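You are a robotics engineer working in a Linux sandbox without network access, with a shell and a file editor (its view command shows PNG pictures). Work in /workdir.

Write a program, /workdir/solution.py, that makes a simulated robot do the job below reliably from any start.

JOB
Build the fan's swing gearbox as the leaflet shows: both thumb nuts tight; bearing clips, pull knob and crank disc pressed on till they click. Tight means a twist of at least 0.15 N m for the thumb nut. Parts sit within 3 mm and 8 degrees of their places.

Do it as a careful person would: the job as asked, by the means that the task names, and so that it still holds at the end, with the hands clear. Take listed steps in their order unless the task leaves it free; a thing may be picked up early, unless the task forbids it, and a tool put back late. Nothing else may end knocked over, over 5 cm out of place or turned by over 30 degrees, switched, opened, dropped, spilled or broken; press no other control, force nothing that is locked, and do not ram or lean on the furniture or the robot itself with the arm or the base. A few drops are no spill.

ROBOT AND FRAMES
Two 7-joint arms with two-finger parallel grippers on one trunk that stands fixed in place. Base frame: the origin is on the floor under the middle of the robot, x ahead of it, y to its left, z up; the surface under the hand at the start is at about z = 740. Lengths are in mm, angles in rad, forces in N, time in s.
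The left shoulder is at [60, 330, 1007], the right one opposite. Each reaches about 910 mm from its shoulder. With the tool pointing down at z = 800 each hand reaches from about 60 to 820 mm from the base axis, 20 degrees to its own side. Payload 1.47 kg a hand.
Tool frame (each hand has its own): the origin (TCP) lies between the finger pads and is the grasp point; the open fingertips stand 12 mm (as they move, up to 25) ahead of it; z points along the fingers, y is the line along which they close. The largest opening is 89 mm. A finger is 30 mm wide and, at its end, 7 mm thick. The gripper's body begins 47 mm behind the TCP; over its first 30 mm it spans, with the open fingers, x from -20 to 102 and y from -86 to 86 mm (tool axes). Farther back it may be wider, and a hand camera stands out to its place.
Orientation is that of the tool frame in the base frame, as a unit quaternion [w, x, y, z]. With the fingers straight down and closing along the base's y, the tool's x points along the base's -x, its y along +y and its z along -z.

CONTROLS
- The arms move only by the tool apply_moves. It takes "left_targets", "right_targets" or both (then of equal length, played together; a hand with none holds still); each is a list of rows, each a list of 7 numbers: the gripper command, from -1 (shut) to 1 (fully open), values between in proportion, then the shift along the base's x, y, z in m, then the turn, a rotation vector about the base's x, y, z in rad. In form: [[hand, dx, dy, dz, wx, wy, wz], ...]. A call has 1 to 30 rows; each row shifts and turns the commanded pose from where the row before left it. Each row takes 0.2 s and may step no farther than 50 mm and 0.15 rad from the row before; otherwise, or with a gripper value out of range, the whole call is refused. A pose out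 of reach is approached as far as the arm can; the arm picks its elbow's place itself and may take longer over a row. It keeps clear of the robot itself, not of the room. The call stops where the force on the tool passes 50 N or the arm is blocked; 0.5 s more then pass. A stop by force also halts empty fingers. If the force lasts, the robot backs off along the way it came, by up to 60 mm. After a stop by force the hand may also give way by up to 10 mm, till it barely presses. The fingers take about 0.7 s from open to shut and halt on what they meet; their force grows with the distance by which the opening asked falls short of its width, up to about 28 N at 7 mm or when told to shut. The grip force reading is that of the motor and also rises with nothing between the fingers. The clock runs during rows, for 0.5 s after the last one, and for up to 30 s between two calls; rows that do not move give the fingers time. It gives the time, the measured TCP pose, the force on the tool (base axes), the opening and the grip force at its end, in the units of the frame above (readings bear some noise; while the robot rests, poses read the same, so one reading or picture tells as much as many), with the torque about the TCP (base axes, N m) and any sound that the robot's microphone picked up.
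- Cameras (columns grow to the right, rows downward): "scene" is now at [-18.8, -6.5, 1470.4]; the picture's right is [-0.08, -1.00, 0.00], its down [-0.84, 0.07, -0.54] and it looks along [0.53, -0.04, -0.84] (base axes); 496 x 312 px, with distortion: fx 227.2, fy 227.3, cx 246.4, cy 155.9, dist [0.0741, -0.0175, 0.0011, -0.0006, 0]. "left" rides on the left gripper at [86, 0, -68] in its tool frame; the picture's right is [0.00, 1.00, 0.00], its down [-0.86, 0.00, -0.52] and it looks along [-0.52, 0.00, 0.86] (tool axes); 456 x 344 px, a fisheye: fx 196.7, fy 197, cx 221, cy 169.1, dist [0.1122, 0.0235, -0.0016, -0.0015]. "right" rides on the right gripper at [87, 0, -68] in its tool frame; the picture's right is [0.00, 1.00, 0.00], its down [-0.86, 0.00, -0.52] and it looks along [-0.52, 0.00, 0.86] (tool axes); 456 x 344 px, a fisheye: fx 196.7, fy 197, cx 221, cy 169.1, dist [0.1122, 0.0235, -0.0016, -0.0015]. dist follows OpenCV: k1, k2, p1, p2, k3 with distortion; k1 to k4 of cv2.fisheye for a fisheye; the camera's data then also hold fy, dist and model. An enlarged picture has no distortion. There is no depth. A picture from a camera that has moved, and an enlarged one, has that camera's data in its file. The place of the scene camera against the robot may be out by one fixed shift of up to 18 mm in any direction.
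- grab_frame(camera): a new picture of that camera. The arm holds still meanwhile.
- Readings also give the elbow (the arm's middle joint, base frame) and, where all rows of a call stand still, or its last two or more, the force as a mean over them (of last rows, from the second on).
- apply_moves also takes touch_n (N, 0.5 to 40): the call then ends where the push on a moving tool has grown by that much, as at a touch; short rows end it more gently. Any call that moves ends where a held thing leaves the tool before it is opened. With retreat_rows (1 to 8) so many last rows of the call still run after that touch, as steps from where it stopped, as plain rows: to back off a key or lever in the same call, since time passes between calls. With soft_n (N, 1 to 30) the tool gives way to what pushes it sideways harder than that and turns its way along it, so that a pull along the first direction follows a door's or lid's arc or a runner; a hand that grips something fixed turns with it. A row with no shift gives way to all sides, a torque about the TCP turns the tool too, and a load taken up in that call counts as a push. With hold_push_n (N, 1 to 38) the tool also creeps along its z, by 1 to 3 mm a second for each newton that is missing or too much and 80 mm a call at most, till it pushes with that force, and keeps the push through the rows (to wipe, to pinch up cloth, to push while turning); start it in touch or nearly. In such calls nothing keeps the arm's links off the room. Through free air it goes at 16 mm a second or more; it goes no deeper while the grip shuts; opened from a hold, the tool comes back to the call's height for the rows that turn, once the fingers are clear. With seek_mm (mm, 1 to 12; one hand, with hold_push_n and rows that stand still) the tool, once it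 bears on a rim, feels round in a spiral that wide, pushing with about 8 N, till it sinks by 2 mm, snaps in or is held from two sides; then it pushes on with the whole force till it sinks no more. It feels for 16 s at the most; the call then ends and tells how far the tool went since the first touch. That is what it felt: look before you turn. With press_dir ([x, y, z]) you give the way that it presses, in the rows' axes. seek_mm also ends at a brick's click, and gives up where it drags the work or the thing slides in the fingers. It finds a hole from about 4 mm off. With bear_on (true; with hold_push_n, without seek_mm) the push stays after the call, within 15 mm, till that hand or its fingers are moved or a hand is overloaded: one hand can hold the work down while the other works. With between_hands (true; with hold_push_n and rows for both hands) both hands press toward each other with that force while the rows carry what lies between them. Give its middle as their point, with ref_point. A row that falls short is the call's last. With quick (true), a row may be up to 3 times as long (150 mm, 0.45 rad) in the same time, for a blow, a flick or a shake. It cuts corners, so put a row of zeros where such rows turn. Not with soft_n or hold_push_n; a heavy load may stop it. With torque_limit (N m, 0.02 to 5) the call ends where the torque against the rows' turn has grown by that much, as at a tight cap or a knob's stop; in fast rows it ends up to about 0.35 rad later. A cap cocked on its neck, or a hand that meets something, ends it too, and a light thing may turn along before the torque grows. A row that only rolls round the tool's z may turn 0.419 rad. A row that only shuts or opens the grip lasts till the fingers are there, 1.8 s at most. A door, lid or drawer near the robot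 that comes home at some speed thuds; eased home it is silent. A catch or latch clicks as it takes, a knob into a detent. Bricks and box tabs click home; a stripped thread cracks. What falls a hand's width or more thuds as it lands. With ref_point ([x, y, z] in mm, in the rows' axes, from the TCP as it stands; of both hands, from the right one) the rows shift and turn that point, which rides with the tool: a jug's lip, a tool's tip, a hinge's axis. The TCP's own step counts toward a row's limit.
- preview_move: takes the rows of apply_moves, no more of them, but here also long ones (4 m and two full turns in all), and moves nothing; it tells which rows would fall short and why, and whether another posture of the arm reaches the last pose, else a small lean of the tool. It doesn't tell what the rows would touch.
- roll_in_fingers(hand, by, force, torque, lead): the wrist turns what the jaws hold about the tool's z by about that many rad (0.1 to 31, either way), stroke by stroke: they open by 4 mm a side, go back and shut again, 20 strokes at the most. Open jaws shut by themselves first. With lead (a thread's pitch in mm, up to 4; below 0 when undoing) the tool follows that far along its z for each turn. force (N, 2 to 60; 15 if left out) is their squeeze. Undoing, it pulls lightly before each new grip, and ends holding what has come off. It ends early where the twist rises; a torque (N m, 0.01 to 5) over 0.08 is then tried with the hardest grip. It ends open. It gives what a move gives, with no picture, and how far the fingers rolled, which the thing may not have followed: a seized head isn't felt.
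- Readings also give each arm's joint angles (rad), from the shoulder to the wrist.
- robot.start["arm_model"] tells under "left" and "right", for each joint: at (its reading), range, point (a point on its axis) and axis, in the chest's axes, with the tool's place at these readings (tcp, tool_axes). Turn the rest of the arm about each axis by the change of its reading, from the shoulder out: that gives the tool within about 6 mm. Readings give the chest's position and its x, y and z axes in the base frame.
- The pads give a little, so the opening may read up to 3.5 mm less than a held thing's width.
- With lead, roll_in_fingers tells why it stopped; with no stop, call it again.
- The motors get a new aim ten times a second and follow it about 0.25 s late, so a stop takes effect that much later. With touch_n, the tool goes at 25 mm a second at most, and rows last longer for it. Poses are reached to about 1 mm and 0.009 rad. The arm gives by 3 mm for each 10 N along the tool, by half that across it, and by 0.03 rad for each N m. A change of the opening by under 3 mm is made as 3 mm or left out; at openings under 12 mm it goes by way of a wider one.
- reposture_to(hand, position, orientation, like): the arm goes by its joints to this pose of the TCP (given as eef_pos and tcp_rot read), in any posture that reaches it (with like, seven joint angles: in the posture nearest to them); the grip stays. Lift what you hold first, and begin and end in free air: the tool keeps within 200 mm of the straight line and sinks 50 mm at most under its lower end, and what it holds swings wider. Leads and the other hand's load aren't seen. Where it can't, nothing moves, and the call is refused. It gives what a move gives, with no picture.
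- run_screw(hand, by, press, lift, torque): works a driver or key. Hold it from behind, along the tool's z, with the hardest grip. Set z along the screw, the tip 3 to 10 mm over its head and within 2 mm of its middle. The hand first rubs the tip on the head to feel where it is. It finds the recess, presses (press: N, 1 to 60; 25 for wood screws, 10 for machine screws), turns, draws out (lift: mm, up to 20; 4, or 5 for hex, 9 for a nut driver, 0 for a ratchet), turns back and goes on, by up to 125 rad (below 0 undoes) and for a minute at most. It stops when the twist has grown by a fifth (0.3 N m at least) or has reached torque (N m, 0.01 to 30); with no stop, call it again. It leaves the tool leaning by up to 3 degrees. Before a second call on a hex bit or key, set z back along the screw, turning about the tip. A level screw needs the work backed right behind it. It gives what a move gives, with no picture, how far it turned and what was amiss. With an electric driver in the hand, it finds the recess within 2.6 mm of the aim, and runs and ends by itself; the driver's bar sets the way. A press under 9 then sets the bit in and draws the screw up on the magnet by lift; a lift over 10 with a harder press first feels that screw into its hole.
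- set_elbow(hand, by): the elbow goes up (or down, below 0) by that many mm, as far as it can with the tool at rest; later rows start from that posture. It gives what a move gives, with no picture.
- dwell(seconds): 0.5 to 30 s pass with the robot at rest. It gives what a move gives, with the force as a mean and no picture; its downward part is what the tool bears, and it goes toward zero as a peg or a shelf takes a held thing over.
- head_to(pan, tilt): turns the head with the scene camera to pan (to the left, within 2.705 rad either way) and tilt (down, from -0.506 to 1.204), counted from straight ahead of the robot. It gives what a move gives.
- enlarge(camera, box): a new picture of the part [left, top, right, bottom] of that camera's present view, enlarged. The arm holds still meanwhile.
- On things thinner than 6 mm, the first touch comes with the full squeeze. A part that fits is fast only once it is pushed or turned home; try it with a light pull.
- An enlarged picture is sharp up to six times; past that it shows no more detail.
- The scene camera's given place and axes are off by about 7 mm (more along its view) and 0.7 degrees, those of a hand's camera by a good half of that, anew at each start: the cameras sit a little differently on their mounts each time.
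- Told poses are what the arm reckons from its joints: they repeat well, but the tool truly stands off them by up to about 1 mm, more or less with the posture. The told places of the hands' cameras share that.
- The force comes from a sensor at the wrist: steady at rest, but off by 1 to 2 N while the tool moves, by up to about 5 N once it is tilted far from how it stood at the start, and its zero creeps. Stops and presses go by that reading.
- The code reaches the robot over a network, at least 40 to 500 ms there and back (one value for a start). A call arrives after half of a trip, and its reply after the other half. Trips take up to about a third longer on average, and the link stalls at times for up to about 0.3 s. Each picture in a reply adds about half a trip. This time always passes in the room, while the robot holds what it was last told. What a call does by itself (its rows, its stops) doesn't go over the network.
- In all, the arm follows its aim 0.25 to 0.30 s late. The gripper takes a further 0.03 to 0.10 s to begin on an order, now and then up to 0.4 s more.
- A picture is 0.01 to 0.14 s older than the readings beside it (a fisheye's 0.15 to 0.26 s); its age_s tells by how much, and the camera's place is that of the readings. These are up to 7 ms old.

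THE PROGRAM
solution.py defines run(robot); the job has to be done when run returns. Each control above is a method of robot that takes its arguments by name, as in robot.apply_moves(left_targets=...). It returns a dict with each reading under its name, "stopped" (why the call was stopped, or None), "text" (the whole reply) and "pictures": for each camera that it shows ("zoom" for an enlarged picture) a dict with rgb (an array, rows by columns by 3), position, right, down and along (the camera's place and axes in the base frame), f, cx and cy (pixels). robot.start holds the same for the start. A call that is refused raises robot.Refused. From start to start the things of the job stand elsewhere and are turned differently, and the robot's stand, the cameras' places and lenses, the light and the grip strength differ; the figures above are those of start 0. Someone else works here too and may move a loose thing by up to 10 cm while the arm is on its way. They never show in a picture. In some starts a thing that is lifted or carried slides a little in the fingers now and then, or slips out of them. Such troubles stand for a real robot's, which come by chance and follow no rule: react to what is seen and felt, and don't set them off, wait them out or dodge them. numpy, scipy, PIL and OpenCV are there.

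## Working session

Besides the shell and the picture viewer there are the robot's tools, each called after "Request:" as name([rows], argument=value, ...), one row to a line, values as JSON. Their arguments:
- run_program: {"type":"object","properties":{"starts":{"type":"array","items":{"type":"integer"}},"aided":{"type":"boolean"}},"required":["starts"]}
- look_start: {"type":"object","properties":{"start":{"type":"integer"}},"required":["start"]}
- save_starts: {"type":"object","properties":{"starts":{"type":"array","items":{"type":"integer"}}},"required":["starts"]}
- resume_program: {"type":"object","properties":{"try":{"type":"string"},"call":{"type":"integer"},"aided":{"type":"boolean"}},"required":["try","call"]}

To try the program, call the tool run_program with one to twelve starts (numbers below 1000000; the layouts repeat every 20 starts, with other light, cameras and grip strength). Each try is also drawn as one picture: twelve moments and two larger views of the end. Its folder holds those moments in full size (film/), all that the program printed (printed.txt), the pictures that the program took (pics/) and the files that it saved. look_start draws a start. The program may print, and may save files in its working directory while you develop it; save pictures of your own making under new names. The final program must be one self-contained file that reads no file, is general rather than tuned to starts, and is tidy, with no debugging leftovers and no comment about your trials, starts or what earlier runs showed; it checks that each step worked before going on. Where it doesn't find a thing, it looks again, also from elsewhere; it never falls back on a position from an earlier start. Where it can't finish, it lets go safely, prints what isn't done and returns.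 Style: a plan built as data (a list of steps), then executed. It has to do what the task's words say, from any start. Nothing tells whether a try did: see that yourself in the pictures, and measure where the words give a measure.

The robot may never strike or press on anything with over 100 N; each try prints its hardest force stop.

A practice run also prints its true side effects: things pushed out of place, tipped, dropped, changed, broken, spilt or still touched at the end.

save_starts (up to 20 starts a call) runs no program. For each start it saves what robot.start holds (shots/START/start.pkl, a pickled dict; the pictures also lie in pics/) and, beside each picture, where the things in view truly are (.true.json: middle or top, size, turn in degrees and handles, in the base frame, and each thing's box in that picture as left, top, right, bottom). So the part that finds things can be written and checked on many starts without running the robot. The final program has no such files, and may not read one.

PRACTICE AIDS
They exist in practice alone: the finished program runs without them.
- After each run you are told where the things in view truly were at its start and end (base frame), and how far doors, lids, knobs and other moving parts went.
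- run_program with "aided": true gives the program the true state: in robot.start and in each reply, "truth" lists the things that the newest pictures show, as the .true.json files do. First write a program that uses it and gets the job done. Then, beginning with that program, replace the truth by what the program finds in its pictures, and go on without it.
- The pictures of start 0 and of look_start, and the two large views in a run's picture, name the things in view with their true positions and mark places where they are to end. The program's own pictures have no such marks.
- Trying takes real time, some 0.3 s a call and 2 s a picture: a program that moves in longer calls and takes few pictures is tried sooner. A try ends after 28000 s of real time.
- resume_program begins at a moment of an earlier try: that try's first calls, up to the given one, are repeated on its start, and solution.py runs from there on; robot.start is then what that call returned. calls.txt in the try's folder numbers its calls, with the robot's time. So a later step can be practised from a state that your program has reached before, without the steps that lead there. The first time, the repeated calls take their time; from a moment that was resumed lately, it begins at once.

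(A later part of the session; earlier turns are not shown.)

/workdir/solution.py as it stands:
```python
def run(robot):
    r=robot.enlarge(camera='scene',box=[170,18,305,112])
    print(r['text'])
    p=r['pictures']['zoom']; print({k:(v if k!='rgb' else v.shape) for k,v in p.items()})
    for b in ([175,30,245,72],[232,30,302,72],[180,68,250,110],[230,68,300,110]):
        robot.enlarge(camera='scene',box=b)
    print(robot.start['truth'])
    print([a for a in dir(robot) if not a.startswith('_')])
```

View /workdir/pics/leaf0.png

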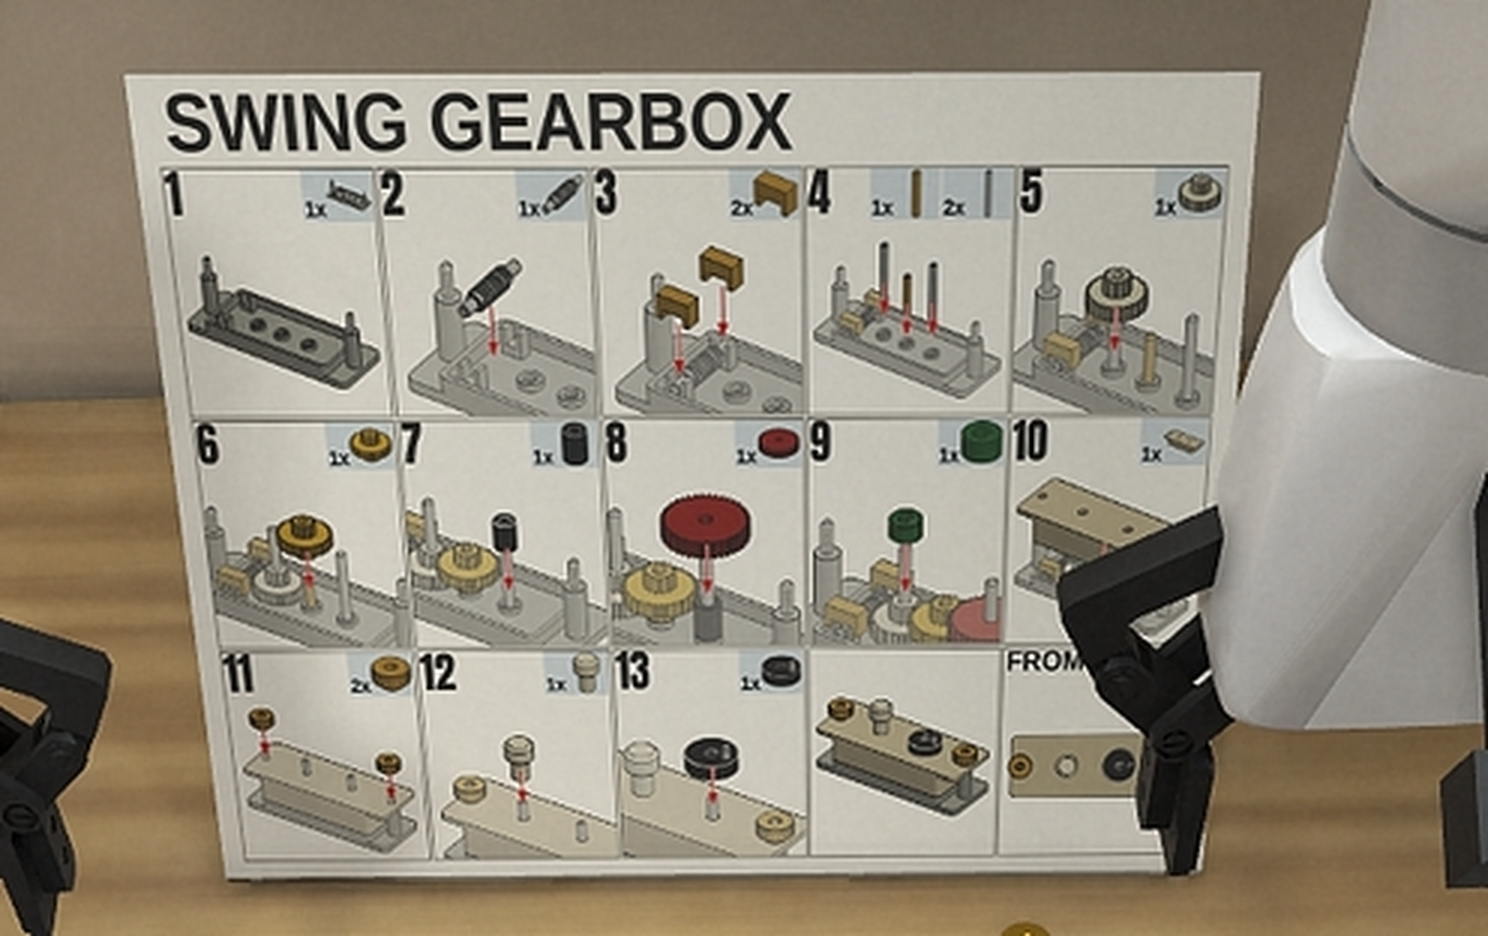

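View /workdir/pics/leaf1.png

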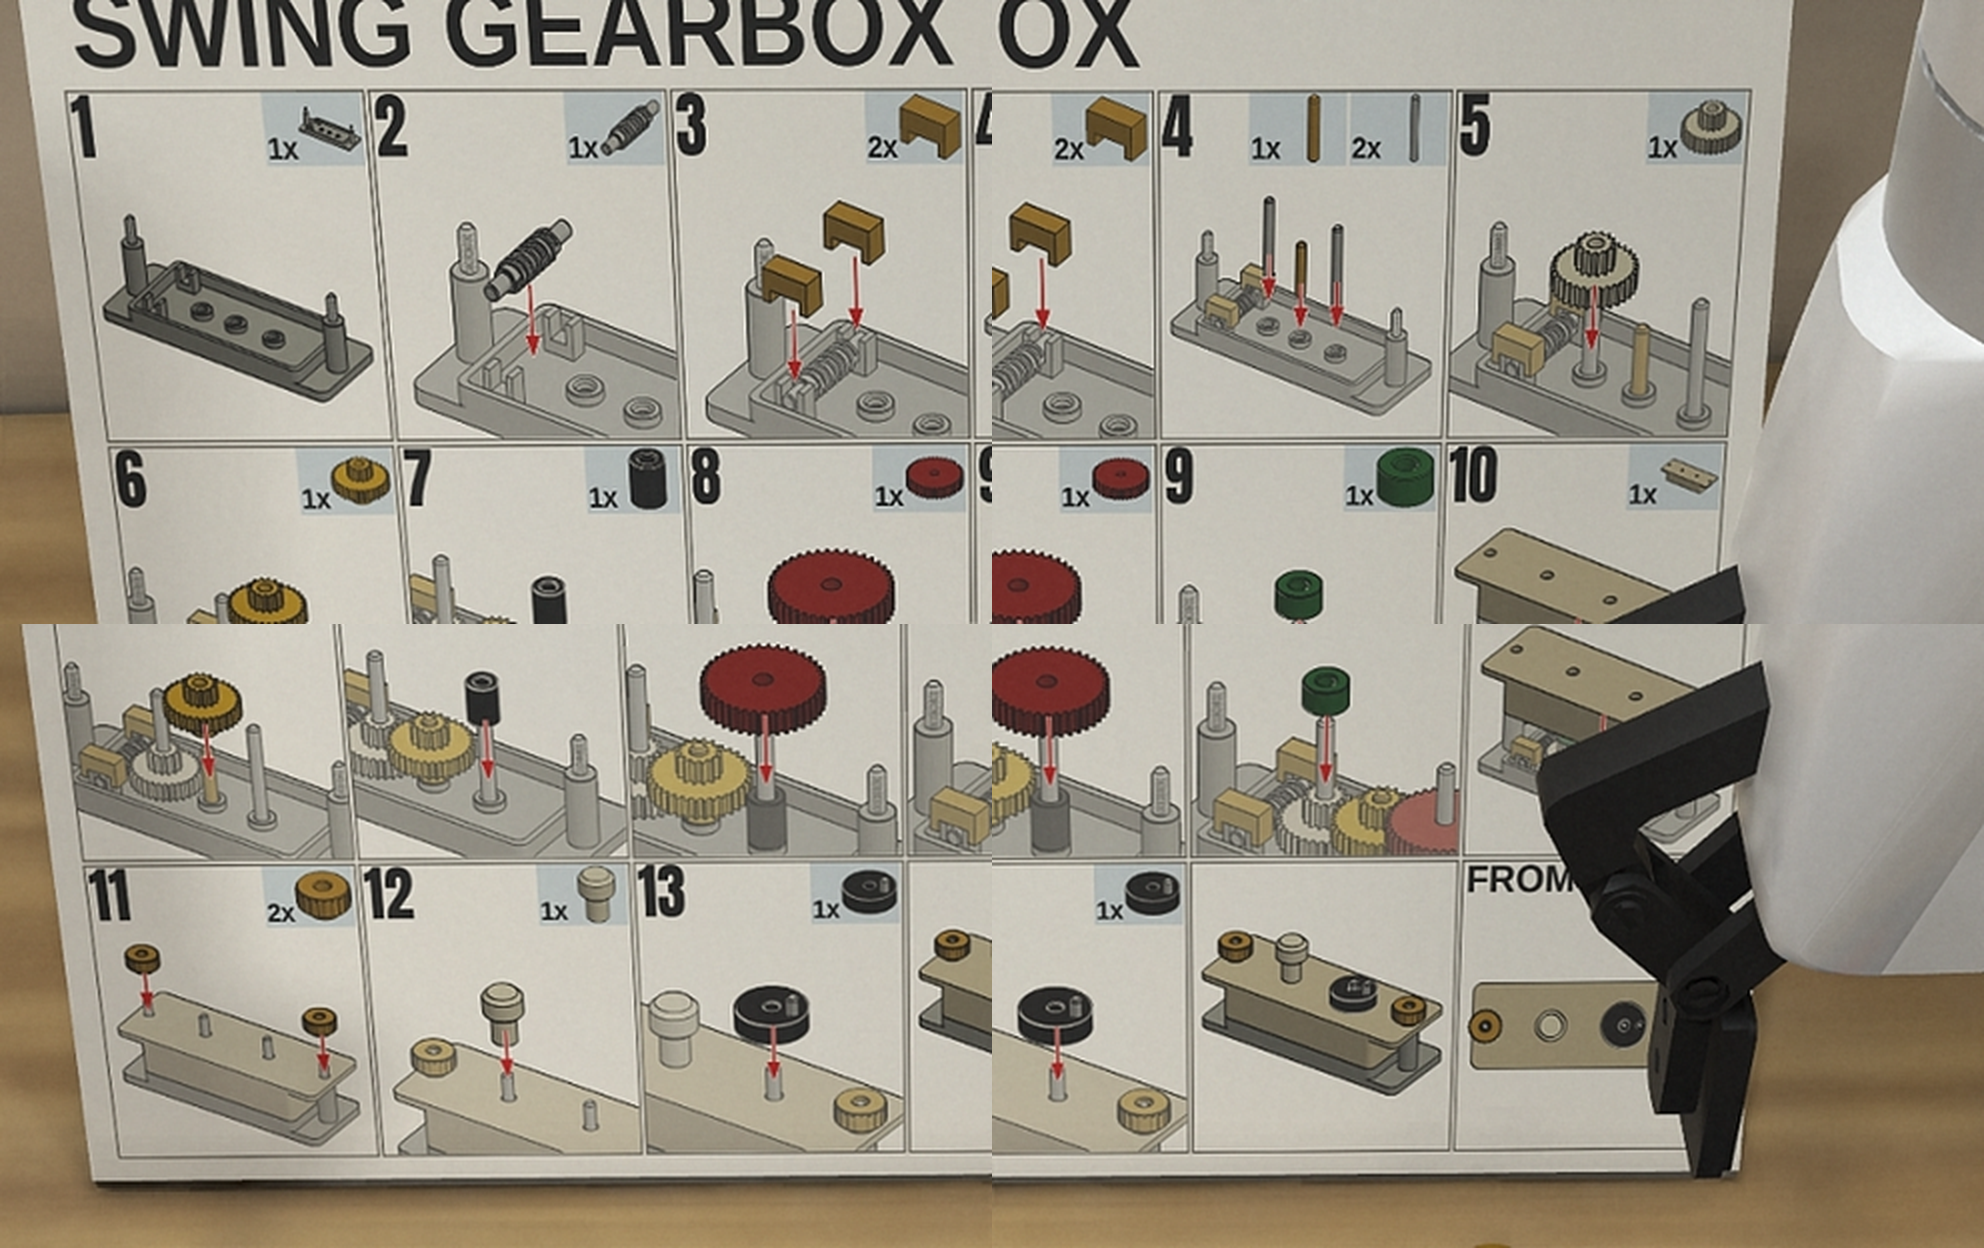

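View /workdir/runs/003_start0/film.png

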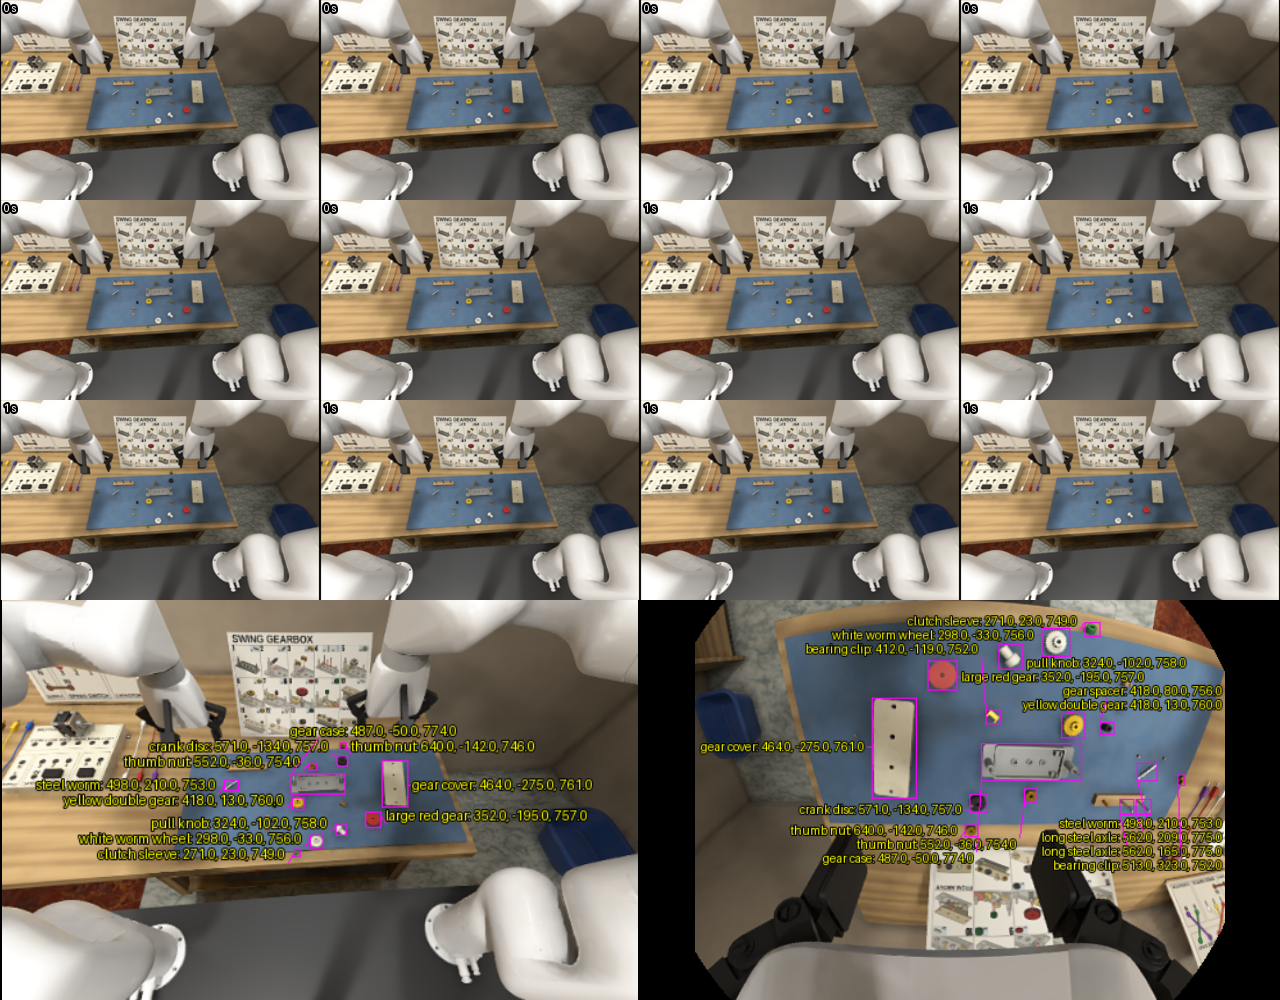

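```bash
cd /workdir; python3 - <<'E'
from PIL import Image
import pickle
W=Image.new('RGB',(496*4,312*5))
for s in range(20):
    d=pickle.load(open(f'shots/{s}/start.pkl','rb'))
    W.paste(Image.fromarray(d['pictures']['scene']['rgb']),((s%4)*496,(s//4)*312))
    print(s,d['left_eef_pos'],d['right_eef_pos'],d['chest position'],d['chest axes'][0],d['head pan, tilt'],d['pictures']['left']['f'],d['pictures']['right']['f'],d['pictures']['left']['rgb'].shape,d['pictures']['scene']['f'])
W.save('pics/all.png')
E
```

```text
0 [461.9, 228.1, 995.3] [424.7, -183.4, 1038.2] [-0.1, 0.0, 1007.0] [1.0, 0.0004, 0.0] [-0.077, 1.005] 196.7 196.7 (344, 456, 3) 227.2
1 [450.1, 270.9, 1087.2] [438.1, -148.9, 1008.9] [-0.0, 0.1, 1006.9] [1.0, 0.0004, 0.0] [0.168, 0.991] 196.7 196.7 (344, 456, 3) 235.3
2 [428.6, 175.5, 1047.6] [394.9, -241.8, 1046.8] [0.0, -0.1, 1007.0] [1.0, 0.0004, 0.0] [-0.024, 0.932] 196.7 196.7 (344, 456, 3) 191.3
3 [439.7, 144.6, 1001.2] [497.0, -235.2, 989.2] [0.1, 0.1, 1007.1] [1.0, 0.0004, 0.0] [-0.089, 0.935] 196.7 196.7 (344, 456, 3) 184.8
4 [425.0, 183.3, 1010.5] [426.2, -181.0, 1046.9] [-0.2, 0.0, 1007.0] [1.0, 0.0004, 0.0] [-0.056, 0.988] 196.7 196.7 (344, 456, 3) 205.0
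5 [426.0, 178.3, 1069.2] [394.1, -242.0, 1082.9] [0.1, 0.2, 1006.9] [1.0, 0.0004, 0.0] [0.016, 1.058] 196.7 196.7 (344, 456, 3) 252.5
6 [465.6, 262.1, 1007.6] [448.1, -116.5, 1008.2] [-0.2, 0.1, 1007.2] [1.0, 0.0, 0.0] [0.169, 0.916] 196.7 196.7 (344, 456, 3) 219.4
7 [443.4, 133.0, 991.1] [416.6, -202.2, 1081.6] [-0.2, 0.1, 1006.8] [1.0, 0.0004, 0.0] [-0.045, 0.901] 196.7 196.7 (344, 456, 3) 252.5
8 [436.4, 154.1, 1001.4] [435.8, -309.1, 1016.7] [0.1, 0.2, 1007.2] [1.0, 0.0004, 0.0] [0.059, 1.065] 196.7 196.7 (344, 456, 3) 205.2
9 [465.2, 226.3, 988.5] [423.0, -188.0, 1073.2] [-0.2, 0.1, 1007.0] [1.0, 0.0004, 0.0] [-0.278, 0.876] 196.7 196.7 (344, 456, 3) 229.1
10 [462.3, 234.5, 1048.4] [430.2, -172.6, 1064.9] [-0.1, -0.1, 1006.8] [1.0, 0.0004, 0.0] [0.007, 0.967] 196.7 196.7 (344, 456, 3) 233.8
11 [391.9, 246.9, 1046.6] [447.6, -119.4, 989.3] [0.1, 0.0, 1006.9] [1.0, 0.0, 0.0] [0.094, 1.052] 196.7 196.7 (344, 456, 3) 213.0
12 [465.3, 263.0, 1023.4] [573.1, -297.3, 985.4] [0.0, 0.1, 1007.1] [1.0, 0.0004, 0.0] [0.087, 0.948] 196.7 196.7 (344, 456, 3) 220.7
13 [422.0, 189.3, 1085.5] [452.3, -98.2, 1023.1] [0.1, -0.1, 1007.0] [1.0, 0.0004, 0.0] [-0.002, 0.937] 196.7 196.7 (344, 456, 3) 192.4
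14 [454.6, 85.6, 1008.1] [393.3, -244.0, 1075.2] [0.1, 0.0, 1006.8] [1.0, 0.0004, 0.0] [-0.223, 1.012] 196.7 196.7 (344, 456, 3) 188.7
15 [441.9, 137.6, 994.1] [421.6, -190.6, 1081.6] [0.0, -0.0, 1007.1] [1.0, 0.0004, 0.0] [0.042, 1.004] 196.7 196.7 (344, 456, 3) 190.3
16 [423.7, 186.1, 1071.4] [441.4, -138.2, 989.9] [-0.2, 0.0, 1006.9] [1.0, 0.0, 0.0] [0.147, 1.002] 196.7 196.7 (344, 456, 3) 225.4
17 [383.6, 79.9, 1083.6] [414.7, -271.0, 1054.1] [0.1, -0.1, 1006.9] [1.0, 0.0004, 0.0] [-0.206, 0.97] 196.7 196.7 (344, 456, 3) 234.3
18 [430.5, 169.9, 1009.8] [426.2, -180.8, 1077.3] [0.1, 0.1, 1007.0] [1.0, 0.0004, 0.0] [-0.068, 0.983] 196.7 196.7 (344, 456, 3) 232.0
19 [400.4, 231.9, 1088.2] [440.6, -140.7, 992.9] [0.0, 0.0, 1007.1] [1.0, 0.0004, 0.0] [0.093, 0.904] 196.7 196.7 (344, 456, 3) 247.5
```

View /workdir/pics/all.png

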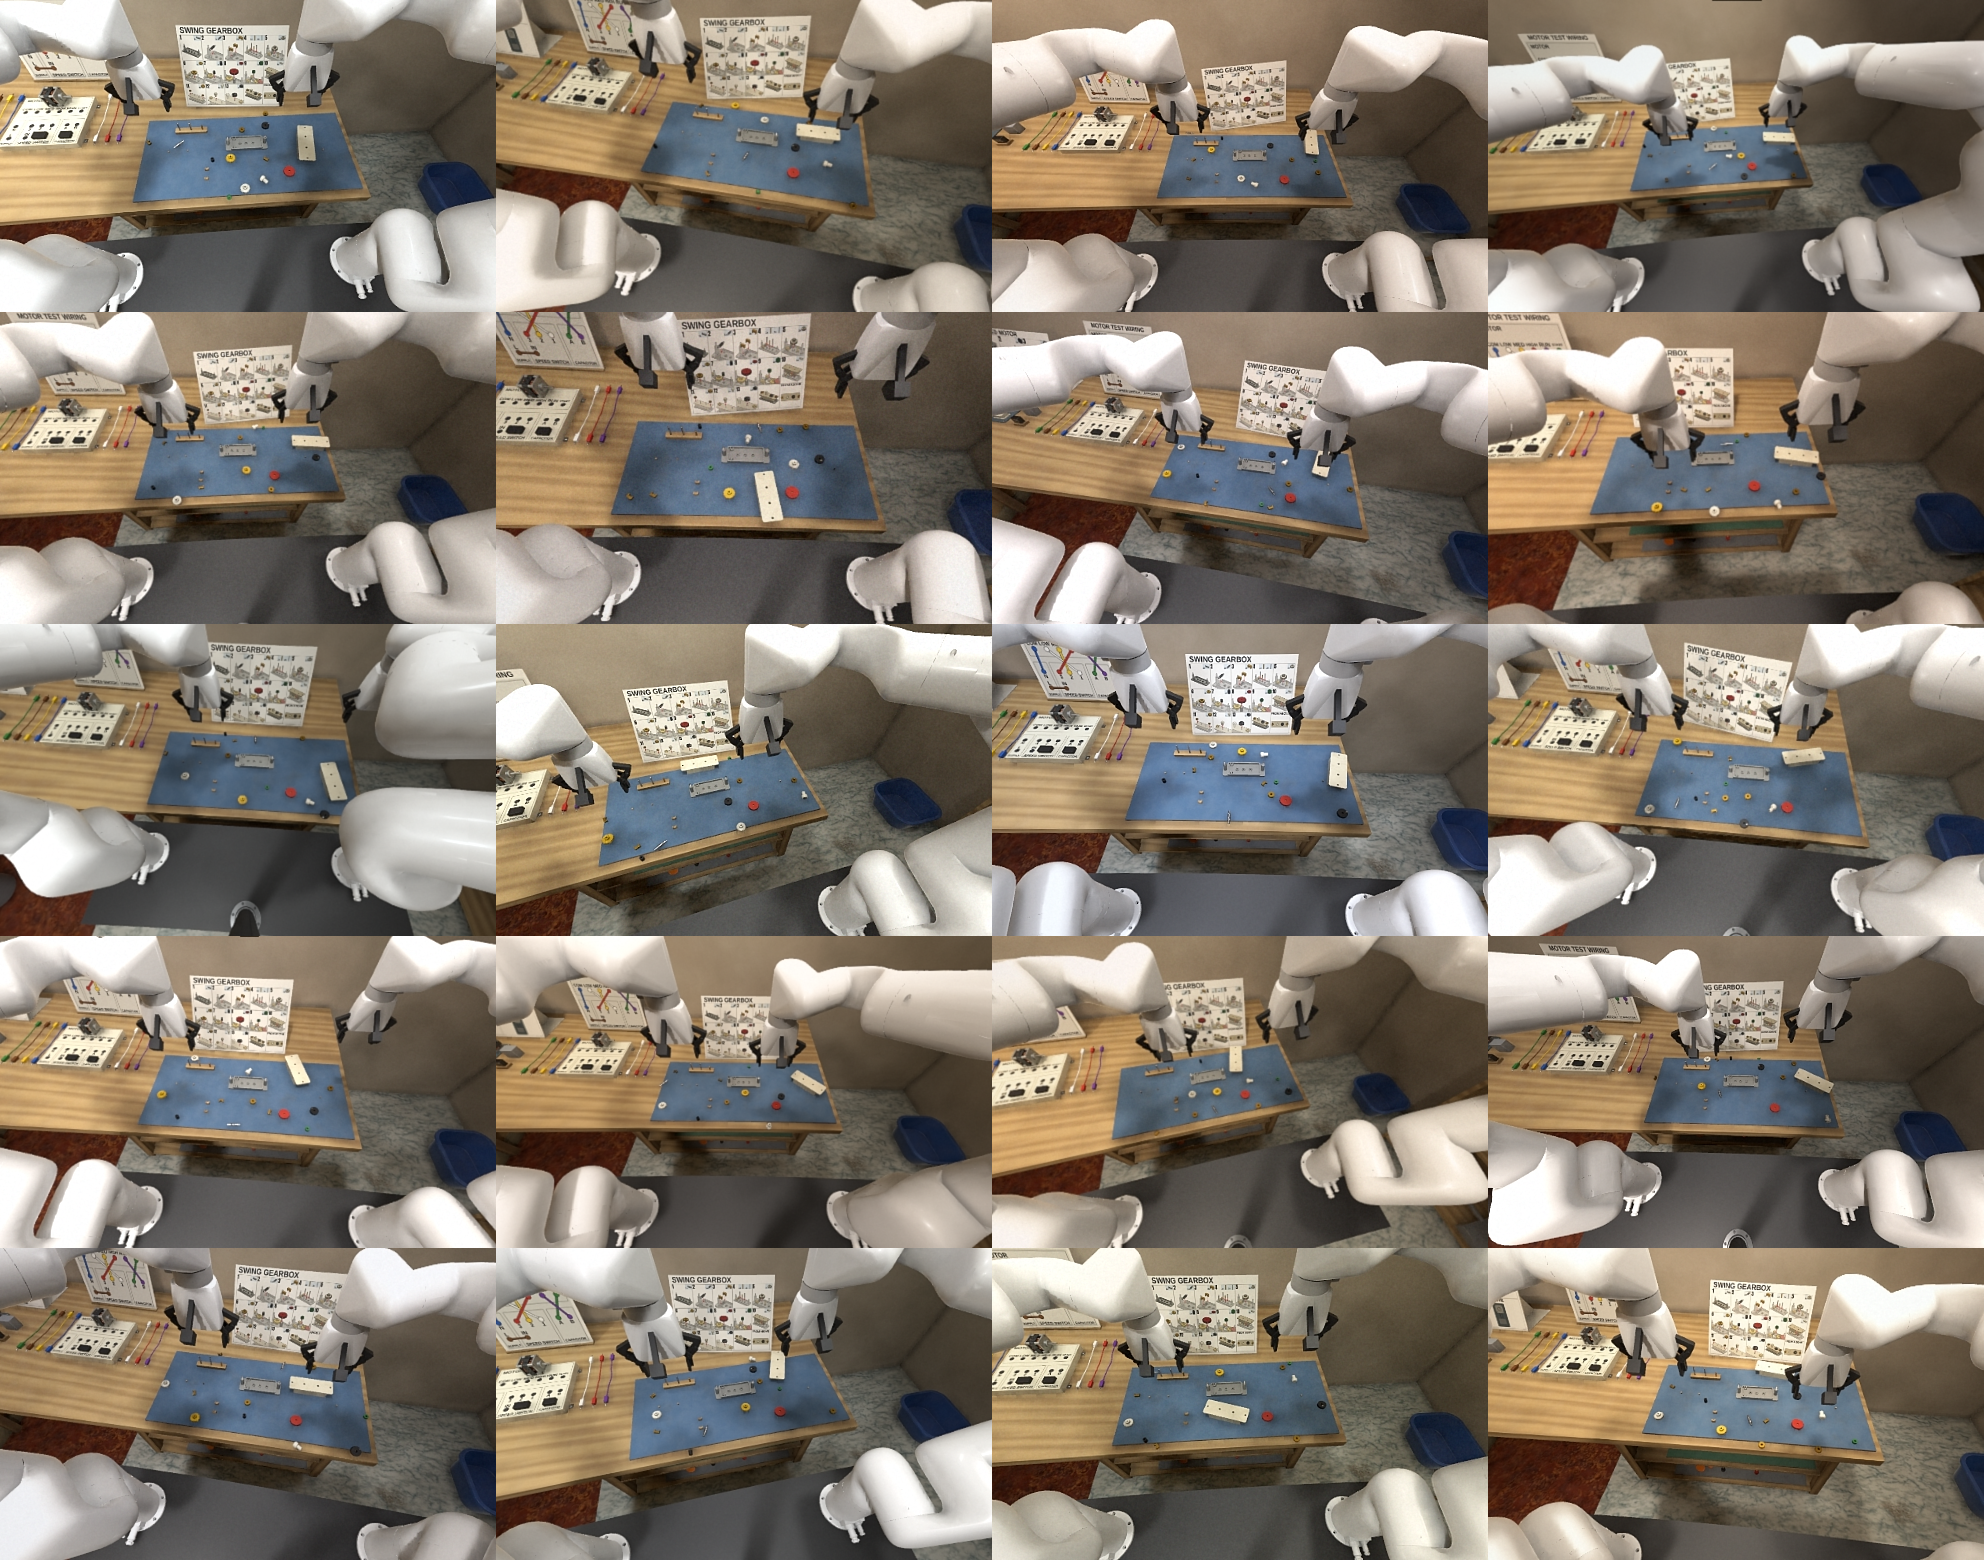

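```bash
cd /workdir; mkdir -p dev; cat > dev/x0.py <<'E'
import numpy as np, time, pickle
from scipy.spatial.transform import Rotation as Rot
def qR(q): return Rot.from_quat([q[1],q[2],q[3],q[0]]).as_matrix()
def Rz(a): return Rot.from_rotvec([0,0,a]).as_matrix()
def Ry(a): return Rot.from_rotvec([0,a,0]).as_matrix()
def Rx(a): return Rot.from_rotvec([a,0,0]).as_matrix()
DOWN=np.diag([-1.,1,-1])
def ori(yaw,tilt=0): return Rz(np.radians(yaw))@DOWN@Ry(np.radians(tilt))
class B:
    def __init__(s,robot):
        s.r=robot; s.last=robot.start; s.g={h:robot.start[h+'_opening']/44.4-1 for h in ('left','right')}; s.log=[]
    def pose(s,h): return np.array(s.last[h+'_eef_pos']),qR(s.last[h+'_tcp_rot'])
    def call(s,name,**k):
        t=time.time(); r=getattr(s.r,name)(**k); r['dt']=time.time()-t
        if 'left_eef_pos' in r: s.last=r
        return r
    def go(s,h,p=None,R=None,op=None,step=45,astep=0.14,hold=0,**k):
        p0,R0=s.pose(h)
        d=np.zeros(3) if p is None else np.array(p)-p0
        w=np.zeros(3) if R is None else Rot.from_matrix(R@R0.T).as_rotvec()
        if op is not None: s.g[h]=op/44.4-1
        g=float(np.clip(s.g[h],-1,1))
        n=int(max(1,np.ceil(np.linalg.norm(d)/step),np.ceil(np.linalg.norm(w)/astep)))
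        rows=[[g,*map(float,d/n/1000),*map(float,w/n)]]*n+[[g,0,0,0,0,0,0]]*hold
        for i in range(0,len(rows),30):
            r=s.call('apply_moves',**{h+'_targets':rows[i:i+30]},**k)
            if r['stopped']: print('STOP',r['stopped']); break
        return r
    def zoom(s,h,P,z=4,tag=''):
        p,R=s.pose(h); c=s.r.start['pictures'][h]
        p0,R0=np.array(s.r.start[h+'_eef_pos']),qR(s.r.start[h+'_tcp_rot'])
        C=R@R0.T@np.array([c['right'],c['down'],c['along']]).T; o=p+R@R0.T@(c['position']-p0)
        v=C.T@(np.array(P)-o); r=np.hypot(v[0],v[1]); th=np.arctan2(r,v[2]); k=c['dist']
        td=th*(1+k[0]*th**2+k[1]*th**4+k[2]*th**6+k[3]*th**8)
        u=c['cx']+c['f']*td*v[0]/r; w=c['cy']+c['fy']*td*v[1]/r
        r=s.call('enlarge',camera=h,box=[float(x) for x in (u-228/z,w-172/z,u+228/z,w+172/z)])
        s.log.append(dict(tag=tag,hand=h,pic=r['pictures']['zoom'],p=p,R=R,truth=r.get('truth'),opening=s.last[h+'_opening']))
        return r
    def save(s): pickle.dump(s.log,open('log.pkl','wb'))
E
cat dev/x0.py > solution.py; cat >> solution.py <<'E'
def run(robot):
    b=B(robot)
    r=b.go('right',[487,-50,900],ori(0)); print(r['dt'],r['text'],list(r),list(r['pictures']))
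    print(r['right_eef_pos'],r['right_tcp_rot'],r['right_joint angles'])
    r=b.call('grab_frame',camera='right'); print(r['dt'],r['text'],list(r))
    r=b.zoom('right',[487,-50,760],2.5); print(r['dt'],r['text'],list(r),{k:v for k,v in r['pictures']['zoom'].items() if k!='rgb'})
    r=b.go('right',[487,-50,840],ori(0)); print(r['dt'],r['right_eef_pos'])
    for y in (-105,-50,0):
        r=b.zoom('right',[487,y,765],4); print(r['dt'],r['text'],{k:v for k,v in r['pictures']['zoom'].items() if k!='rgb'})
    r=b.call('preview_move',right_targets=[[1,0,0,0,0,0,1.]]*6); print(r['dt'],r['text'],list(r))
    r=b.call('preview_move',right_targets=[[1,0,0,0,0,0,-1.]]*6); print(r['dt'],r['text'],list(r))
    r=b.call('dwell',seconds=1); print(r['dt'],r['text'],list(r))
    for t in robot.start['truth']:
        if t['name'] in('gear case',): continue
        c=np.array(t['centre']); h='left' if c[1]>50 else 'right'
        if h=='right': continue
        r=b.go(h,[c[0]-20,c[1],830],ori(0)); print(r['dt'],r[h+'_eef_pos'],r[h+'_tcp_rot'],r[h+'_joint angles'],c)
        r=b.zoom(h,c,5,t['name']); print(r['dt'])
    r=b.go('left',[340,90,830],ori(0)); b.zoom('left',[360,90,750],3,'rests')
    b.go('left',[400,300,950],ori(0))
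    for t in robot.start['truth']:
        if t['name'] in('gear case',): continue
        c=np.array(t['centre']); h='left' if c[1]>50 else 'right'
        if h=='left': continue
        r=b.go(h,[c[0]-20,c[1],830],ori(0)); print(r['dt'],r[h+'_eef_pos'],r[h+'_tcp_rot'],r[h+'_joint angles'],c)
        r=b.zoom(h,c,6 if t['size'][0]<100 else 1.6,t['name']); print(r['dt'])
    b.save()
E
```

```text
(no output)
```

Request:
run_program(starts=[0], aided=true)

```text
start 0: the program ran to its end; ended at 46 s after 43 calls; force stops 0; side effects: none; picture: runs/004_start0/film.png
truly, at the start (base frame, mm): steel worm middle [498.0, 210.0, 753.0], turned -137.0 degrees; long steel axle middle [562.0, 209.0, 775.0], turned -90.0 degrees; long steel axle middle [562.0, 165.0, 775.0], turned -90.0 degrees; white worm wheel middle [298.0, -33.0, 756.0], turned 173.0 degrees; yellow double gear middle [418.0, 13.0, 760.0], turned 26.0 degrees; gear spacer middle [418.0, 80.0, 756.0], turned -167.0 degrees; large red gear middle [352.0, -195.0, 757.0], turned -90.0 degrees; clutch sleeve middle [271.0, 23.0, 749.0], turned -90.0 degrees; gear cover middle [464.0, -275.0, 761.0], turned -8.0 degrees; bearing clip middle [412.0, -119.0, 752.0], turned -126.0 degrees; bearing clip middle [513.0, 323.0, 752.0], turned -143.0 degrees; thumb nut middle [640.0, -142.0, 746.0], turned -89.0 degrees; thumb nut middle [552.0, -36.0, 754.0], turned 124.0 degrees; pull knob middle [324.0, -102.0, 758.0], turned -137.0 degrees; crank disc middle [571.0, -134.0, 757.0], turned -93.0 degrees; gear case middle [487.0, -50.0, 774.0], turned -90.0 degrees
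truly, at the end (base frame, mm): steel worm middle [498.0, 210.0, 753.0], turned -137.0 degrees; long steel axle middle [562.0, 209.0, 775.0], turned -90.0 degrees; short brass axle middle [562.0, 121.0, 765.0], turned -90.0 degrees; long steel axle middle [562.0, 165.0, 775.0], turned -90.0 degrees; white worm wheel middle [385.0, -39.0, 756.0], turned -172.0 degrees; yellow double gear middle [418.0, 13.0, 760.0], turned 26.0 degrees; gear spacer middle [418.0, 80.0, 756.0], turned -167.0 degrees; large red gear middle [352.0, -195.0, 757.0], turned -90.0 degrees; clutch sleeve middle [271.0, 23.0, 749.0], turned -90.0 degrees; gear cover middle [464.0, -275.0, 761.0], turned -8.0 degrees; bearing clip middle [412.0, -119.0, 752.0], turned -126.0 degrees; bearing clip middle [513.0, 323.0, 752.0], turned -143.0 degrees; thumb nut middle [640.0, -142.0, 746.0], turned -89.0 degrees; thumb nut middle [552.0, -36.0, 754.0], turned 124.0 degrees; pull knob middle [325.0, -103.0, 758.0], turned -48.0 degrees; crank disc middle [571.0, -134.0, 757.0], turned -93.0 degrees
rque', 'right_opening', 'right_gripper_force', 'right_joint angles', 'right_elbow', 'chest position', 'chest axes', 'head pan, tilt', 'truth', 'pictures', 'dt']
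0.9350290298461914 [478.0, 210.4, 830.3] [0.0, 0.002, 1.0, 0.0] [0.497, 0.105, -0.22, 2.354, 0.035, 0.688, -2.892] [498. 210. 753.]
0.6030147075653076
0.7408430576324463 [542.4, 208.6, 829.9] [-0.001, -0.003, 1.0, 0.0] [0.449, 0.286, -0.209, 2.11, 0.086, 0.756, -2.951] [562. 209. 775.]
0.5766088962554932
0.9955925941467285 [542.0, 165.8, 829.9] [0.0, 0.002, 1.0, 0.0] [0.494, 0.316, -0.173, 2.063, 0.077, 0.768, -2.871] [562. 165. 775.]
0.5460782051086426
1.313535213470459 [398.1, 78.8, 829.9] [0.0, 0.002, 1.0, 0.0] [0.679, 0.063, -0.04, 2.405, 0.003, 0.672, -2.51] [418.  80. 756.]
0.6039528846740723
1.2945914268493652 [492.9, 322.2, 831.0] [0.001, 0.0, 1.0, 0.001] [-0.494, 0.108, 0.513, 2.361, -0.087, 0.686, -3.058] [513. 323. 752.]
0.5306813716888428
2.1738436222076416 [278.1, -32.9, 830.1] [0.0, -0.001, 1.0, -0.001] [1.74, -0.134, -0.813, 2.587, -0.162, 0.656, -2.082] [298. -33. 756.]
0.9560947418212891
1.325972080230713 [398.6, 12.6, 829.9] [-0.003, -0.001, 1.0, -0.002] [1.602, 0.353, -0.838, 2.157, 0.372, 0.787, -2.62] [418.  13. 760.]
0.6647500991821289
1.1516590118408203 [330.8, -194.7, 829.6] [0.002, 0.0, 1.0, 0.004] [1.304, -0.496, -0.923, 2.787, -0.578, 0.749, -2.257] [ 352. -195.  757.]
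0.6920223236083984
1.4383745193481445 [252.3, 22.3, 830.6] [0.001, 0.0, 1.0, 0.001] [1.773, 0.003, -0.702, 2.477, 0.002, 0.66, -2.072] [271.  23. 749.]
0.5804333686828613
1.775618553161621 [443.7, -274.1, 829.1] [0.0, -0.001, 1.0, -0.002] [1.529, -0.18, -1.396, 2.517, -0.29, 0.677, -2.78] [ 464. -275.  761.]
0.6317729949951172
1.2912840843200684 [392.3, -119.7, 830.2] [0.0, -0.001, 1.0, -0.002] [1.705, -0.045, -1.143, 2.503, -0.07, 0.66, -2.525] [ 412. -119.  752.]
0.5814275741577148
1.446303129196167 [619.8, -141.1, 831.5] [-0.001, 0.0, 1.0, 0.002] [0.712, 0.602, -0.469, 1.681, 0.328, 0.939, -3.025] [ 640. -142.  746.]
0.6940317153930664
1.1127183437347412 [531.1, -35.9, 830.1] [0.0, 0.001, 1.0, 0.001] [0.969, 0.489, -0.461, 1.857, 0.281, 0.859, -2.77] [552. -36. 754.]
0.5743346214294434
1.4935390949249268 [304.6, -101.5, 829.5] [0.001, 0.002, 1.0, 0.001] [1.129, -0.222, -0.394, 2.705, -0.14, 0.644, -2.283] [ 324. -102.  758.]
0.5255389213562012
1.5842278003692627 [551.2, -134.2, 830.5] [-0.002, -0.003, 1.0, -0.004] [0.892, 0.429, -0.553, 1.965, 0.293, 0.833, -2.969] [ 571. -134.  757.]
0.5806994438171387
```

```bash
cd /workdir; d=$(ls -d runs/* | tail -1); ls $d $d/pics | head -80 | tr '\n' ' '; cat $d/printed.txt
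```

```text
runs/004_start0: calls.txt film film.png log.pkl pics printed.txt solution.py  runs/004_start0/pics: 000_left.json 000_left.png 000_right.json 000_right.png 000_scene.json 000_scene.png 002_right.json 002_right.png 003_zoom.json 003_zoom.png 005_zoom.json 005_zoom.png 006_zoom.json 006_zoom.png 007_zoom.json 007_zoom.png 013_zoom.json 013_zoom.png 015_zoom.json 015_zoom.png 017_zoom.json 017_zoom.png 020_zoom.json 020_zoom.png 022_zoom.json 022_zoom.png 024_zoom.json 024_zoom.png 028_zoom.json 028_zoom.png 030_zoom.json 030_zoom.png 033_zoom.json 033_zoom.png 035_zoom.json 035_zoom.png 038_zoom.json 038_zoom.png 040_zoom.json 040_zoom.png 043_zoom.json 043_zoom.png 045_zoom.json 045_zoom.png 047_zoom.json 047_zoom.png 050_zoom.json 050_zoom.png 0.9028122425079346 time_s: 1.7
left_eef_pos: [461.9, 228.1, 995.4]
left_tcp_rot: [0.001, 0.001, 1.0, 0.0]
left_ft_force: [0.0, -0.1, 0.2]
left_ft_torque: [0.0, 0.01, 0.0]
left_opening: 88.8
left_gripper_force: 0.1
left_joint angles: [0.497, -0.209, -0.232, 2.175, -0.052, 1.168, -2.854]
left_elbow: [55.9, 346.1, 1303.9]
right_eef_pos: [487.2, -51.0, 899.8]
right_tcp_rot: [-0.001, -0.001, 1.0, -0.002]
right_ft_force: [0.7, -0.4, 0.6]
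right_ft_torque: [0.05, 0.1, 0.01]
right_opening: 88.8
right_gripper_force: 0.1
right_joint angles: [1.398, 0.314, -0.887, 1.977, 0.29, 0.984, -2.77]
right_elbow: [121.1, -217.1, 1274.9]
right joints allow a turn about the tool's z of: [6.283, -0.349]
chest position: [-0.1, -0.1, 1007.0]
chest axes: [[1.0, 0.0001, 0.0], [-0.0001, 1.0, 0.0001], [0.0, -0.0001, 1.0]]
head pan, tilt: [-0.077, 1.005] ['stopped', 'text', 'time_s', 'left_eef_pos', 'left_tcp_rot', 'left_ft_force', 'left_ft_torque', 'left_opening', 'left_gripper_force', 'left_joint angles', 'left_elbow', 'right_eef_pos', 'right_tcp_rot', 'right_ft_force', 'right_ft_torque', 'right_opening', 'right_gripper_force', 'right_joint angles', 'right_elbow', "right joints allow a turn about the tool's z of", 'chest position', 'chest axes', 'head pan, tilt', 'truth', 'pictures', 'dt'] []
[487.2, -51.0, 899.8] [-0.001, -0.001, 1.0, -0.002] [1.398, 0.314, -0.887, 1.977, 0.29, 0.984, -2.77]
0.6113402843475342 taken ['stopped', 'text', 'taken', 'truth', 'pictures', 'dt']
0.5445971488952637 2.25 times; it has an f, cx and cy of its own ['stopped', 'text', '2.25 times; it has an f, cx and cy of its own', 'truth', 'pictures', 'dt'] {'position': array([399.5, -49.6, 966.6]), 'right': array([-1.6e-03,  1.0e+00,  7.0e-04]), 'down': array([0.8555, 0.001 , 0.5177]), 'along': array([ 0.5177,  0.0014, -0.8555]), 'f': 442.9, 'cx': 225.6, 'cy': 301.6, 'age_s': 0.212}
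0.7358801364898682 [487.5, -50.1, 840.5]
0.5591673851013184 3.61 times; it has an f, cx and cy of its own {'position': array([399.8, -48.4, 906.9]), 'right': array([0.0073, 1.    , 0.0042]), 'down': array([ 0.8535, -0.0084,  0.5211]), 'along': array([ 5.211e-01, -2.000e-04, -8.535e-01]), 'f': 709.4, 'cx': 482.7, 'cy': 224.1, 'age_s': 0.235}
0.5623960494995117 3.89 times; it has an f, cx and cy of its own {'position': array([399.7, -48.6, 906.9]), 'right': array([0.0072, 1.    , 0.004 ]), 'down': array([ 0.8535, -0.0083,  0.5212]), 'along': array([ 5.212e-01, -4.000e-04, -8.535e-01]), 'f': 764.2, 'cx': 231.8, 'cy': 226.4, 'age_s': 0.209}
0.616457462310791 3.67 times; it has an f, cx and cy of its own {'position': array([399.6, -48.6, 906.9]), 'right': array([0.0073, 1.    , 0.004 ]), 'down': array([ 0.8535, -0.0083,  0.5211]), 'along': array([ 5.211e-01, -5.000e-04, -8.536e-01]), 'f': 721.2, 'cx': -0.6, 'cy': 229.0, 'age_s': 0.227}
0.35965967178344727 right hand would fall short: row 2, 3, 4, 5 (row 2: joint 7 at its end (1 is at the shoulder); short by 0.0 mm and 0.698 rad; another posture of the arm reaches the last pose) ['stopped', 'text', 'right hand would fall short', 'truth', 'pictures', 'dt']
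0.1525728702545166 every row is in reach ['stopped', 'text', 'every row is in reach', 'truth', 'pictures', 'dt']
0.8492138385772705 time_s: 6.0
left_eef_pos: [461.8, 228.1, 995.4]
left_tcp_rot: [0.001, 0.001, 1.0, 0.0]
left_ft_force: [-0.1, 0.1, 0.0]
left_mean force: [-0.01, 0.04, 0.07]
left_ft_torque: [-0.01, -0.02, 0.0]
left_opening: 88.8
left_gripper_force: 0.0
left_joint angles: [0.497, -0.208, -0.232, 2.175, -0.052, 1.169, -2.852]
left_elbow: [55.9, 346.1, 1303.9]
right_eef_pos: [487.3, -49.7, 840.8]
right_tcp_rot: [0.002, 0.004, 1.0, 0.002]
right_ft_force: [0.3, 0.1, 0.6]
right_mean force: [0.02, 0.22, 0.39]
right_ft_torque: [-0.03, 0.05, 0.0]
right_opening: 88.8
right_gripper_force: 0.1
right_joint angles: [1.349, 0.422, -0.822, 2.039, 0.414, 0.846, -2.843]
right_elbow: [130.9, -190.0, 1260.0]
chest position: [-0.1, 0.0, 1007.0]
chest axes: [[1.0, 0.0, 0.0], [0.0, 1.0, 0.0], [0.0, 0.0, 1.0]]
head pan, tilt: [-0.077, 1.005] ['stopped', 'text', 'time_s', 'left_eef_pos', 'left_tcp_rot', 'left_ft_force', 'left_mean force', 'left_ft_torque', 'left_opening', 'left_gripper_force', 'left_joint angles', 'left_elbow', 'right_eef_pos', 'right_tcp_rot', 'right_ft_force', 'right_mean force', 'right_ft_torque', 'right_opening', 'right_gripper_force', 'right_joint angles', 'right_elbow', 'chest position', 'chest axes', 'head pan, tilt', 'truth', 'pictures', 'dt']
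0.9350290298461914 [478.0, 210.4, 830.3] [0.0, 0.002, 1.0, 0.0] [0.497, 0.105, -0.22, 2.354, 0.035, 0.688, -2.892] [498. 210. 753.]
0.6030147075653076
0.7408430576324463 [542.4, 208.6, 829.9] [-0.001, -0.003, 1.0, 0.0] [0.449, 0.286, -0.209, 2.11, 0.086, 0.756, -2.951] [562. 209. 775.]
0.5766088962554932
0.9955925941467285 [542.0, 165.8, 829.9] [0.0, 0.002, 1.0, 0.0] [0.494, 0.316, -0.173, 2.063, 0.077, 0.768, -2.871] [562. 165. 775.]
0.5460782051086426
1.313535213470459 [398.1, 78.8, 829.9] [0.0, 0.002, 1.0, 0.0] [0.679, 0.063, -0.04, 2.405, 0.003, 0.672, -2.51] [418.  80. 756.]
0.6039528846740723
1.2945914268493652 [492.9, 322.2, 831.0] [0.001, 0.0, 1.0, 0.001] [-0.494, 0.108, 0.513, 2.361, -0.087, 0.686, -3.058] [513. 323. 752.]
0.5306813716888428
2.1738436222076416 [278.1, -32.9, 830.1] [0.0, -0.001, 1.0, -0.001] [1.74, -0.134, -0.813, 2.587, -0.162, 0.656, -2.082] [298. -33. 756.]
0.9560947418212891
1.325972080230713 [398.6, 12.6, 829.9] [-0.003, -0.001, 1.0, -0.002] [1.602, 0.353, -0.838, 2.157, 0.372, 0.787, -2.62] [418.  13. 760.]
0.6647500991821289
1.1516590118408203 [330.8, -194.7, 829.6] [0.002, 0.0, 1.0, 0.004] [1.304, -0.496, -0.923, 2.787, -0.578, 0.749, -2.257] [ 352. -195.  757.]
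0.6920223236083984
1.4383745193481445 [252.3, 22.3, 830.6] [0.001, 0.0, 1.0, 0.001] [1.773, 0.003, -0.702, 2.477, 0.002, 0.66, -2.072] [271.  23. 749.]
0.5804333686828613
1.775618553161621 [443.7, -274.1, 829.1] [0.0, -0.001, 1.0, -0.002] [1.529, -0.18, -1.396, 2.517, -0.29, 0.677, -2.78] [ 464. -275.  761.]
0.6317729949951172
1.2912840843200684 [392.3, -119.7, 830.2] [0.0, -0.001, 1.0, -0.002] [1.705, -0.045, -1.143, 2.503, -0.07, 0.66, -2.525] [ 412. -119.  752.]
0.5814275741577148
1.446303129196167 [619.8, -141.1, 831.5] [-0.001, 0.0, 1.0, 0.002] [0.712, 0.602, -0.469, 1.681, 0.328, 0.939, -3.025] [ 640. -142.  746.]
0.6940317153930664
1.1127183437347412 [531.1, -35.9, 830.1] [0.0, 0.001, 1.0, 0.001] [0.969, 0.489, -0.461, 1.857, 0.281, 0.859, -2.77] [552. -36. 754.]
0.5743346214294434
1.4935390949249268 [304.6, -101.5, 829.5] [0.001, 0.002, 1.0, 0.001] [1.129, -0.222, -0.394, 2.705, -0.14, 0.644, -2.283] [ 324. -102.  758.]
0.5255389213562012
1.5842278003692627 [551.2, -134.2, 830.5] [-0.002, -0.003, 1.0, -0.004] [0.892, 0.429, -0.553, 1.965, 0.293, 0.833, -2.969] [ 571. -134.  757.]
0.5806994438171387
```

```bash
cd /workdir; cat > dev/mont.py <<'E'
import sys,pickle,numpy as np,cv2
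def mont(ims,out,cols=4,tags=None,scale=1):
    ims=[cv2.resize(i,None,fx=scale,fy=scale,interpolation=cv2.INTER_CUBIC if scale>1 else cv2.INTER_AREA) if scale!=1 else i for i in ims]
    h=max(i.shape[0] for i in ims); w=max(i.shape[1] for i in ims); rows=-(-len(ims)//cols)
    W=np.zeros((rows*h,cols*w,3),np.uint8)
    for k,i in enumerate(ims):
        y,x=(k//cols)*h,(k%cols)*w; W[y:y+i.shape[0],x:x+i.shape[1]]=i
        if tags: cv2.putText(W,str(tags[k]),(x+3,y+14),0,0.5,(255,255,0),1,cv2.LINE_AA)
    cv2.imwrite(out,W[...,::-1])
if __name__=='__main__':
    L=pickle.load(open(sys.argv[1],'rb')); idx=eval(sys.argv[2]); cols=int(sys.argv[3]); sc=float(sys.argv[4]) if len(sys.argv)>4 else 1
    idx=[i for i in idx if i<len(L)]
    mont([L[i]['pic']['rgb'] for i in idx],'/workdir/pics/m.png',cols,[f"{i} {L[i]['tag']}" for i in idx],sc)
E
python3 dev/mont.py runs/004_start0/log.pkl "range(20)" 4
```

```text
(no output)
```

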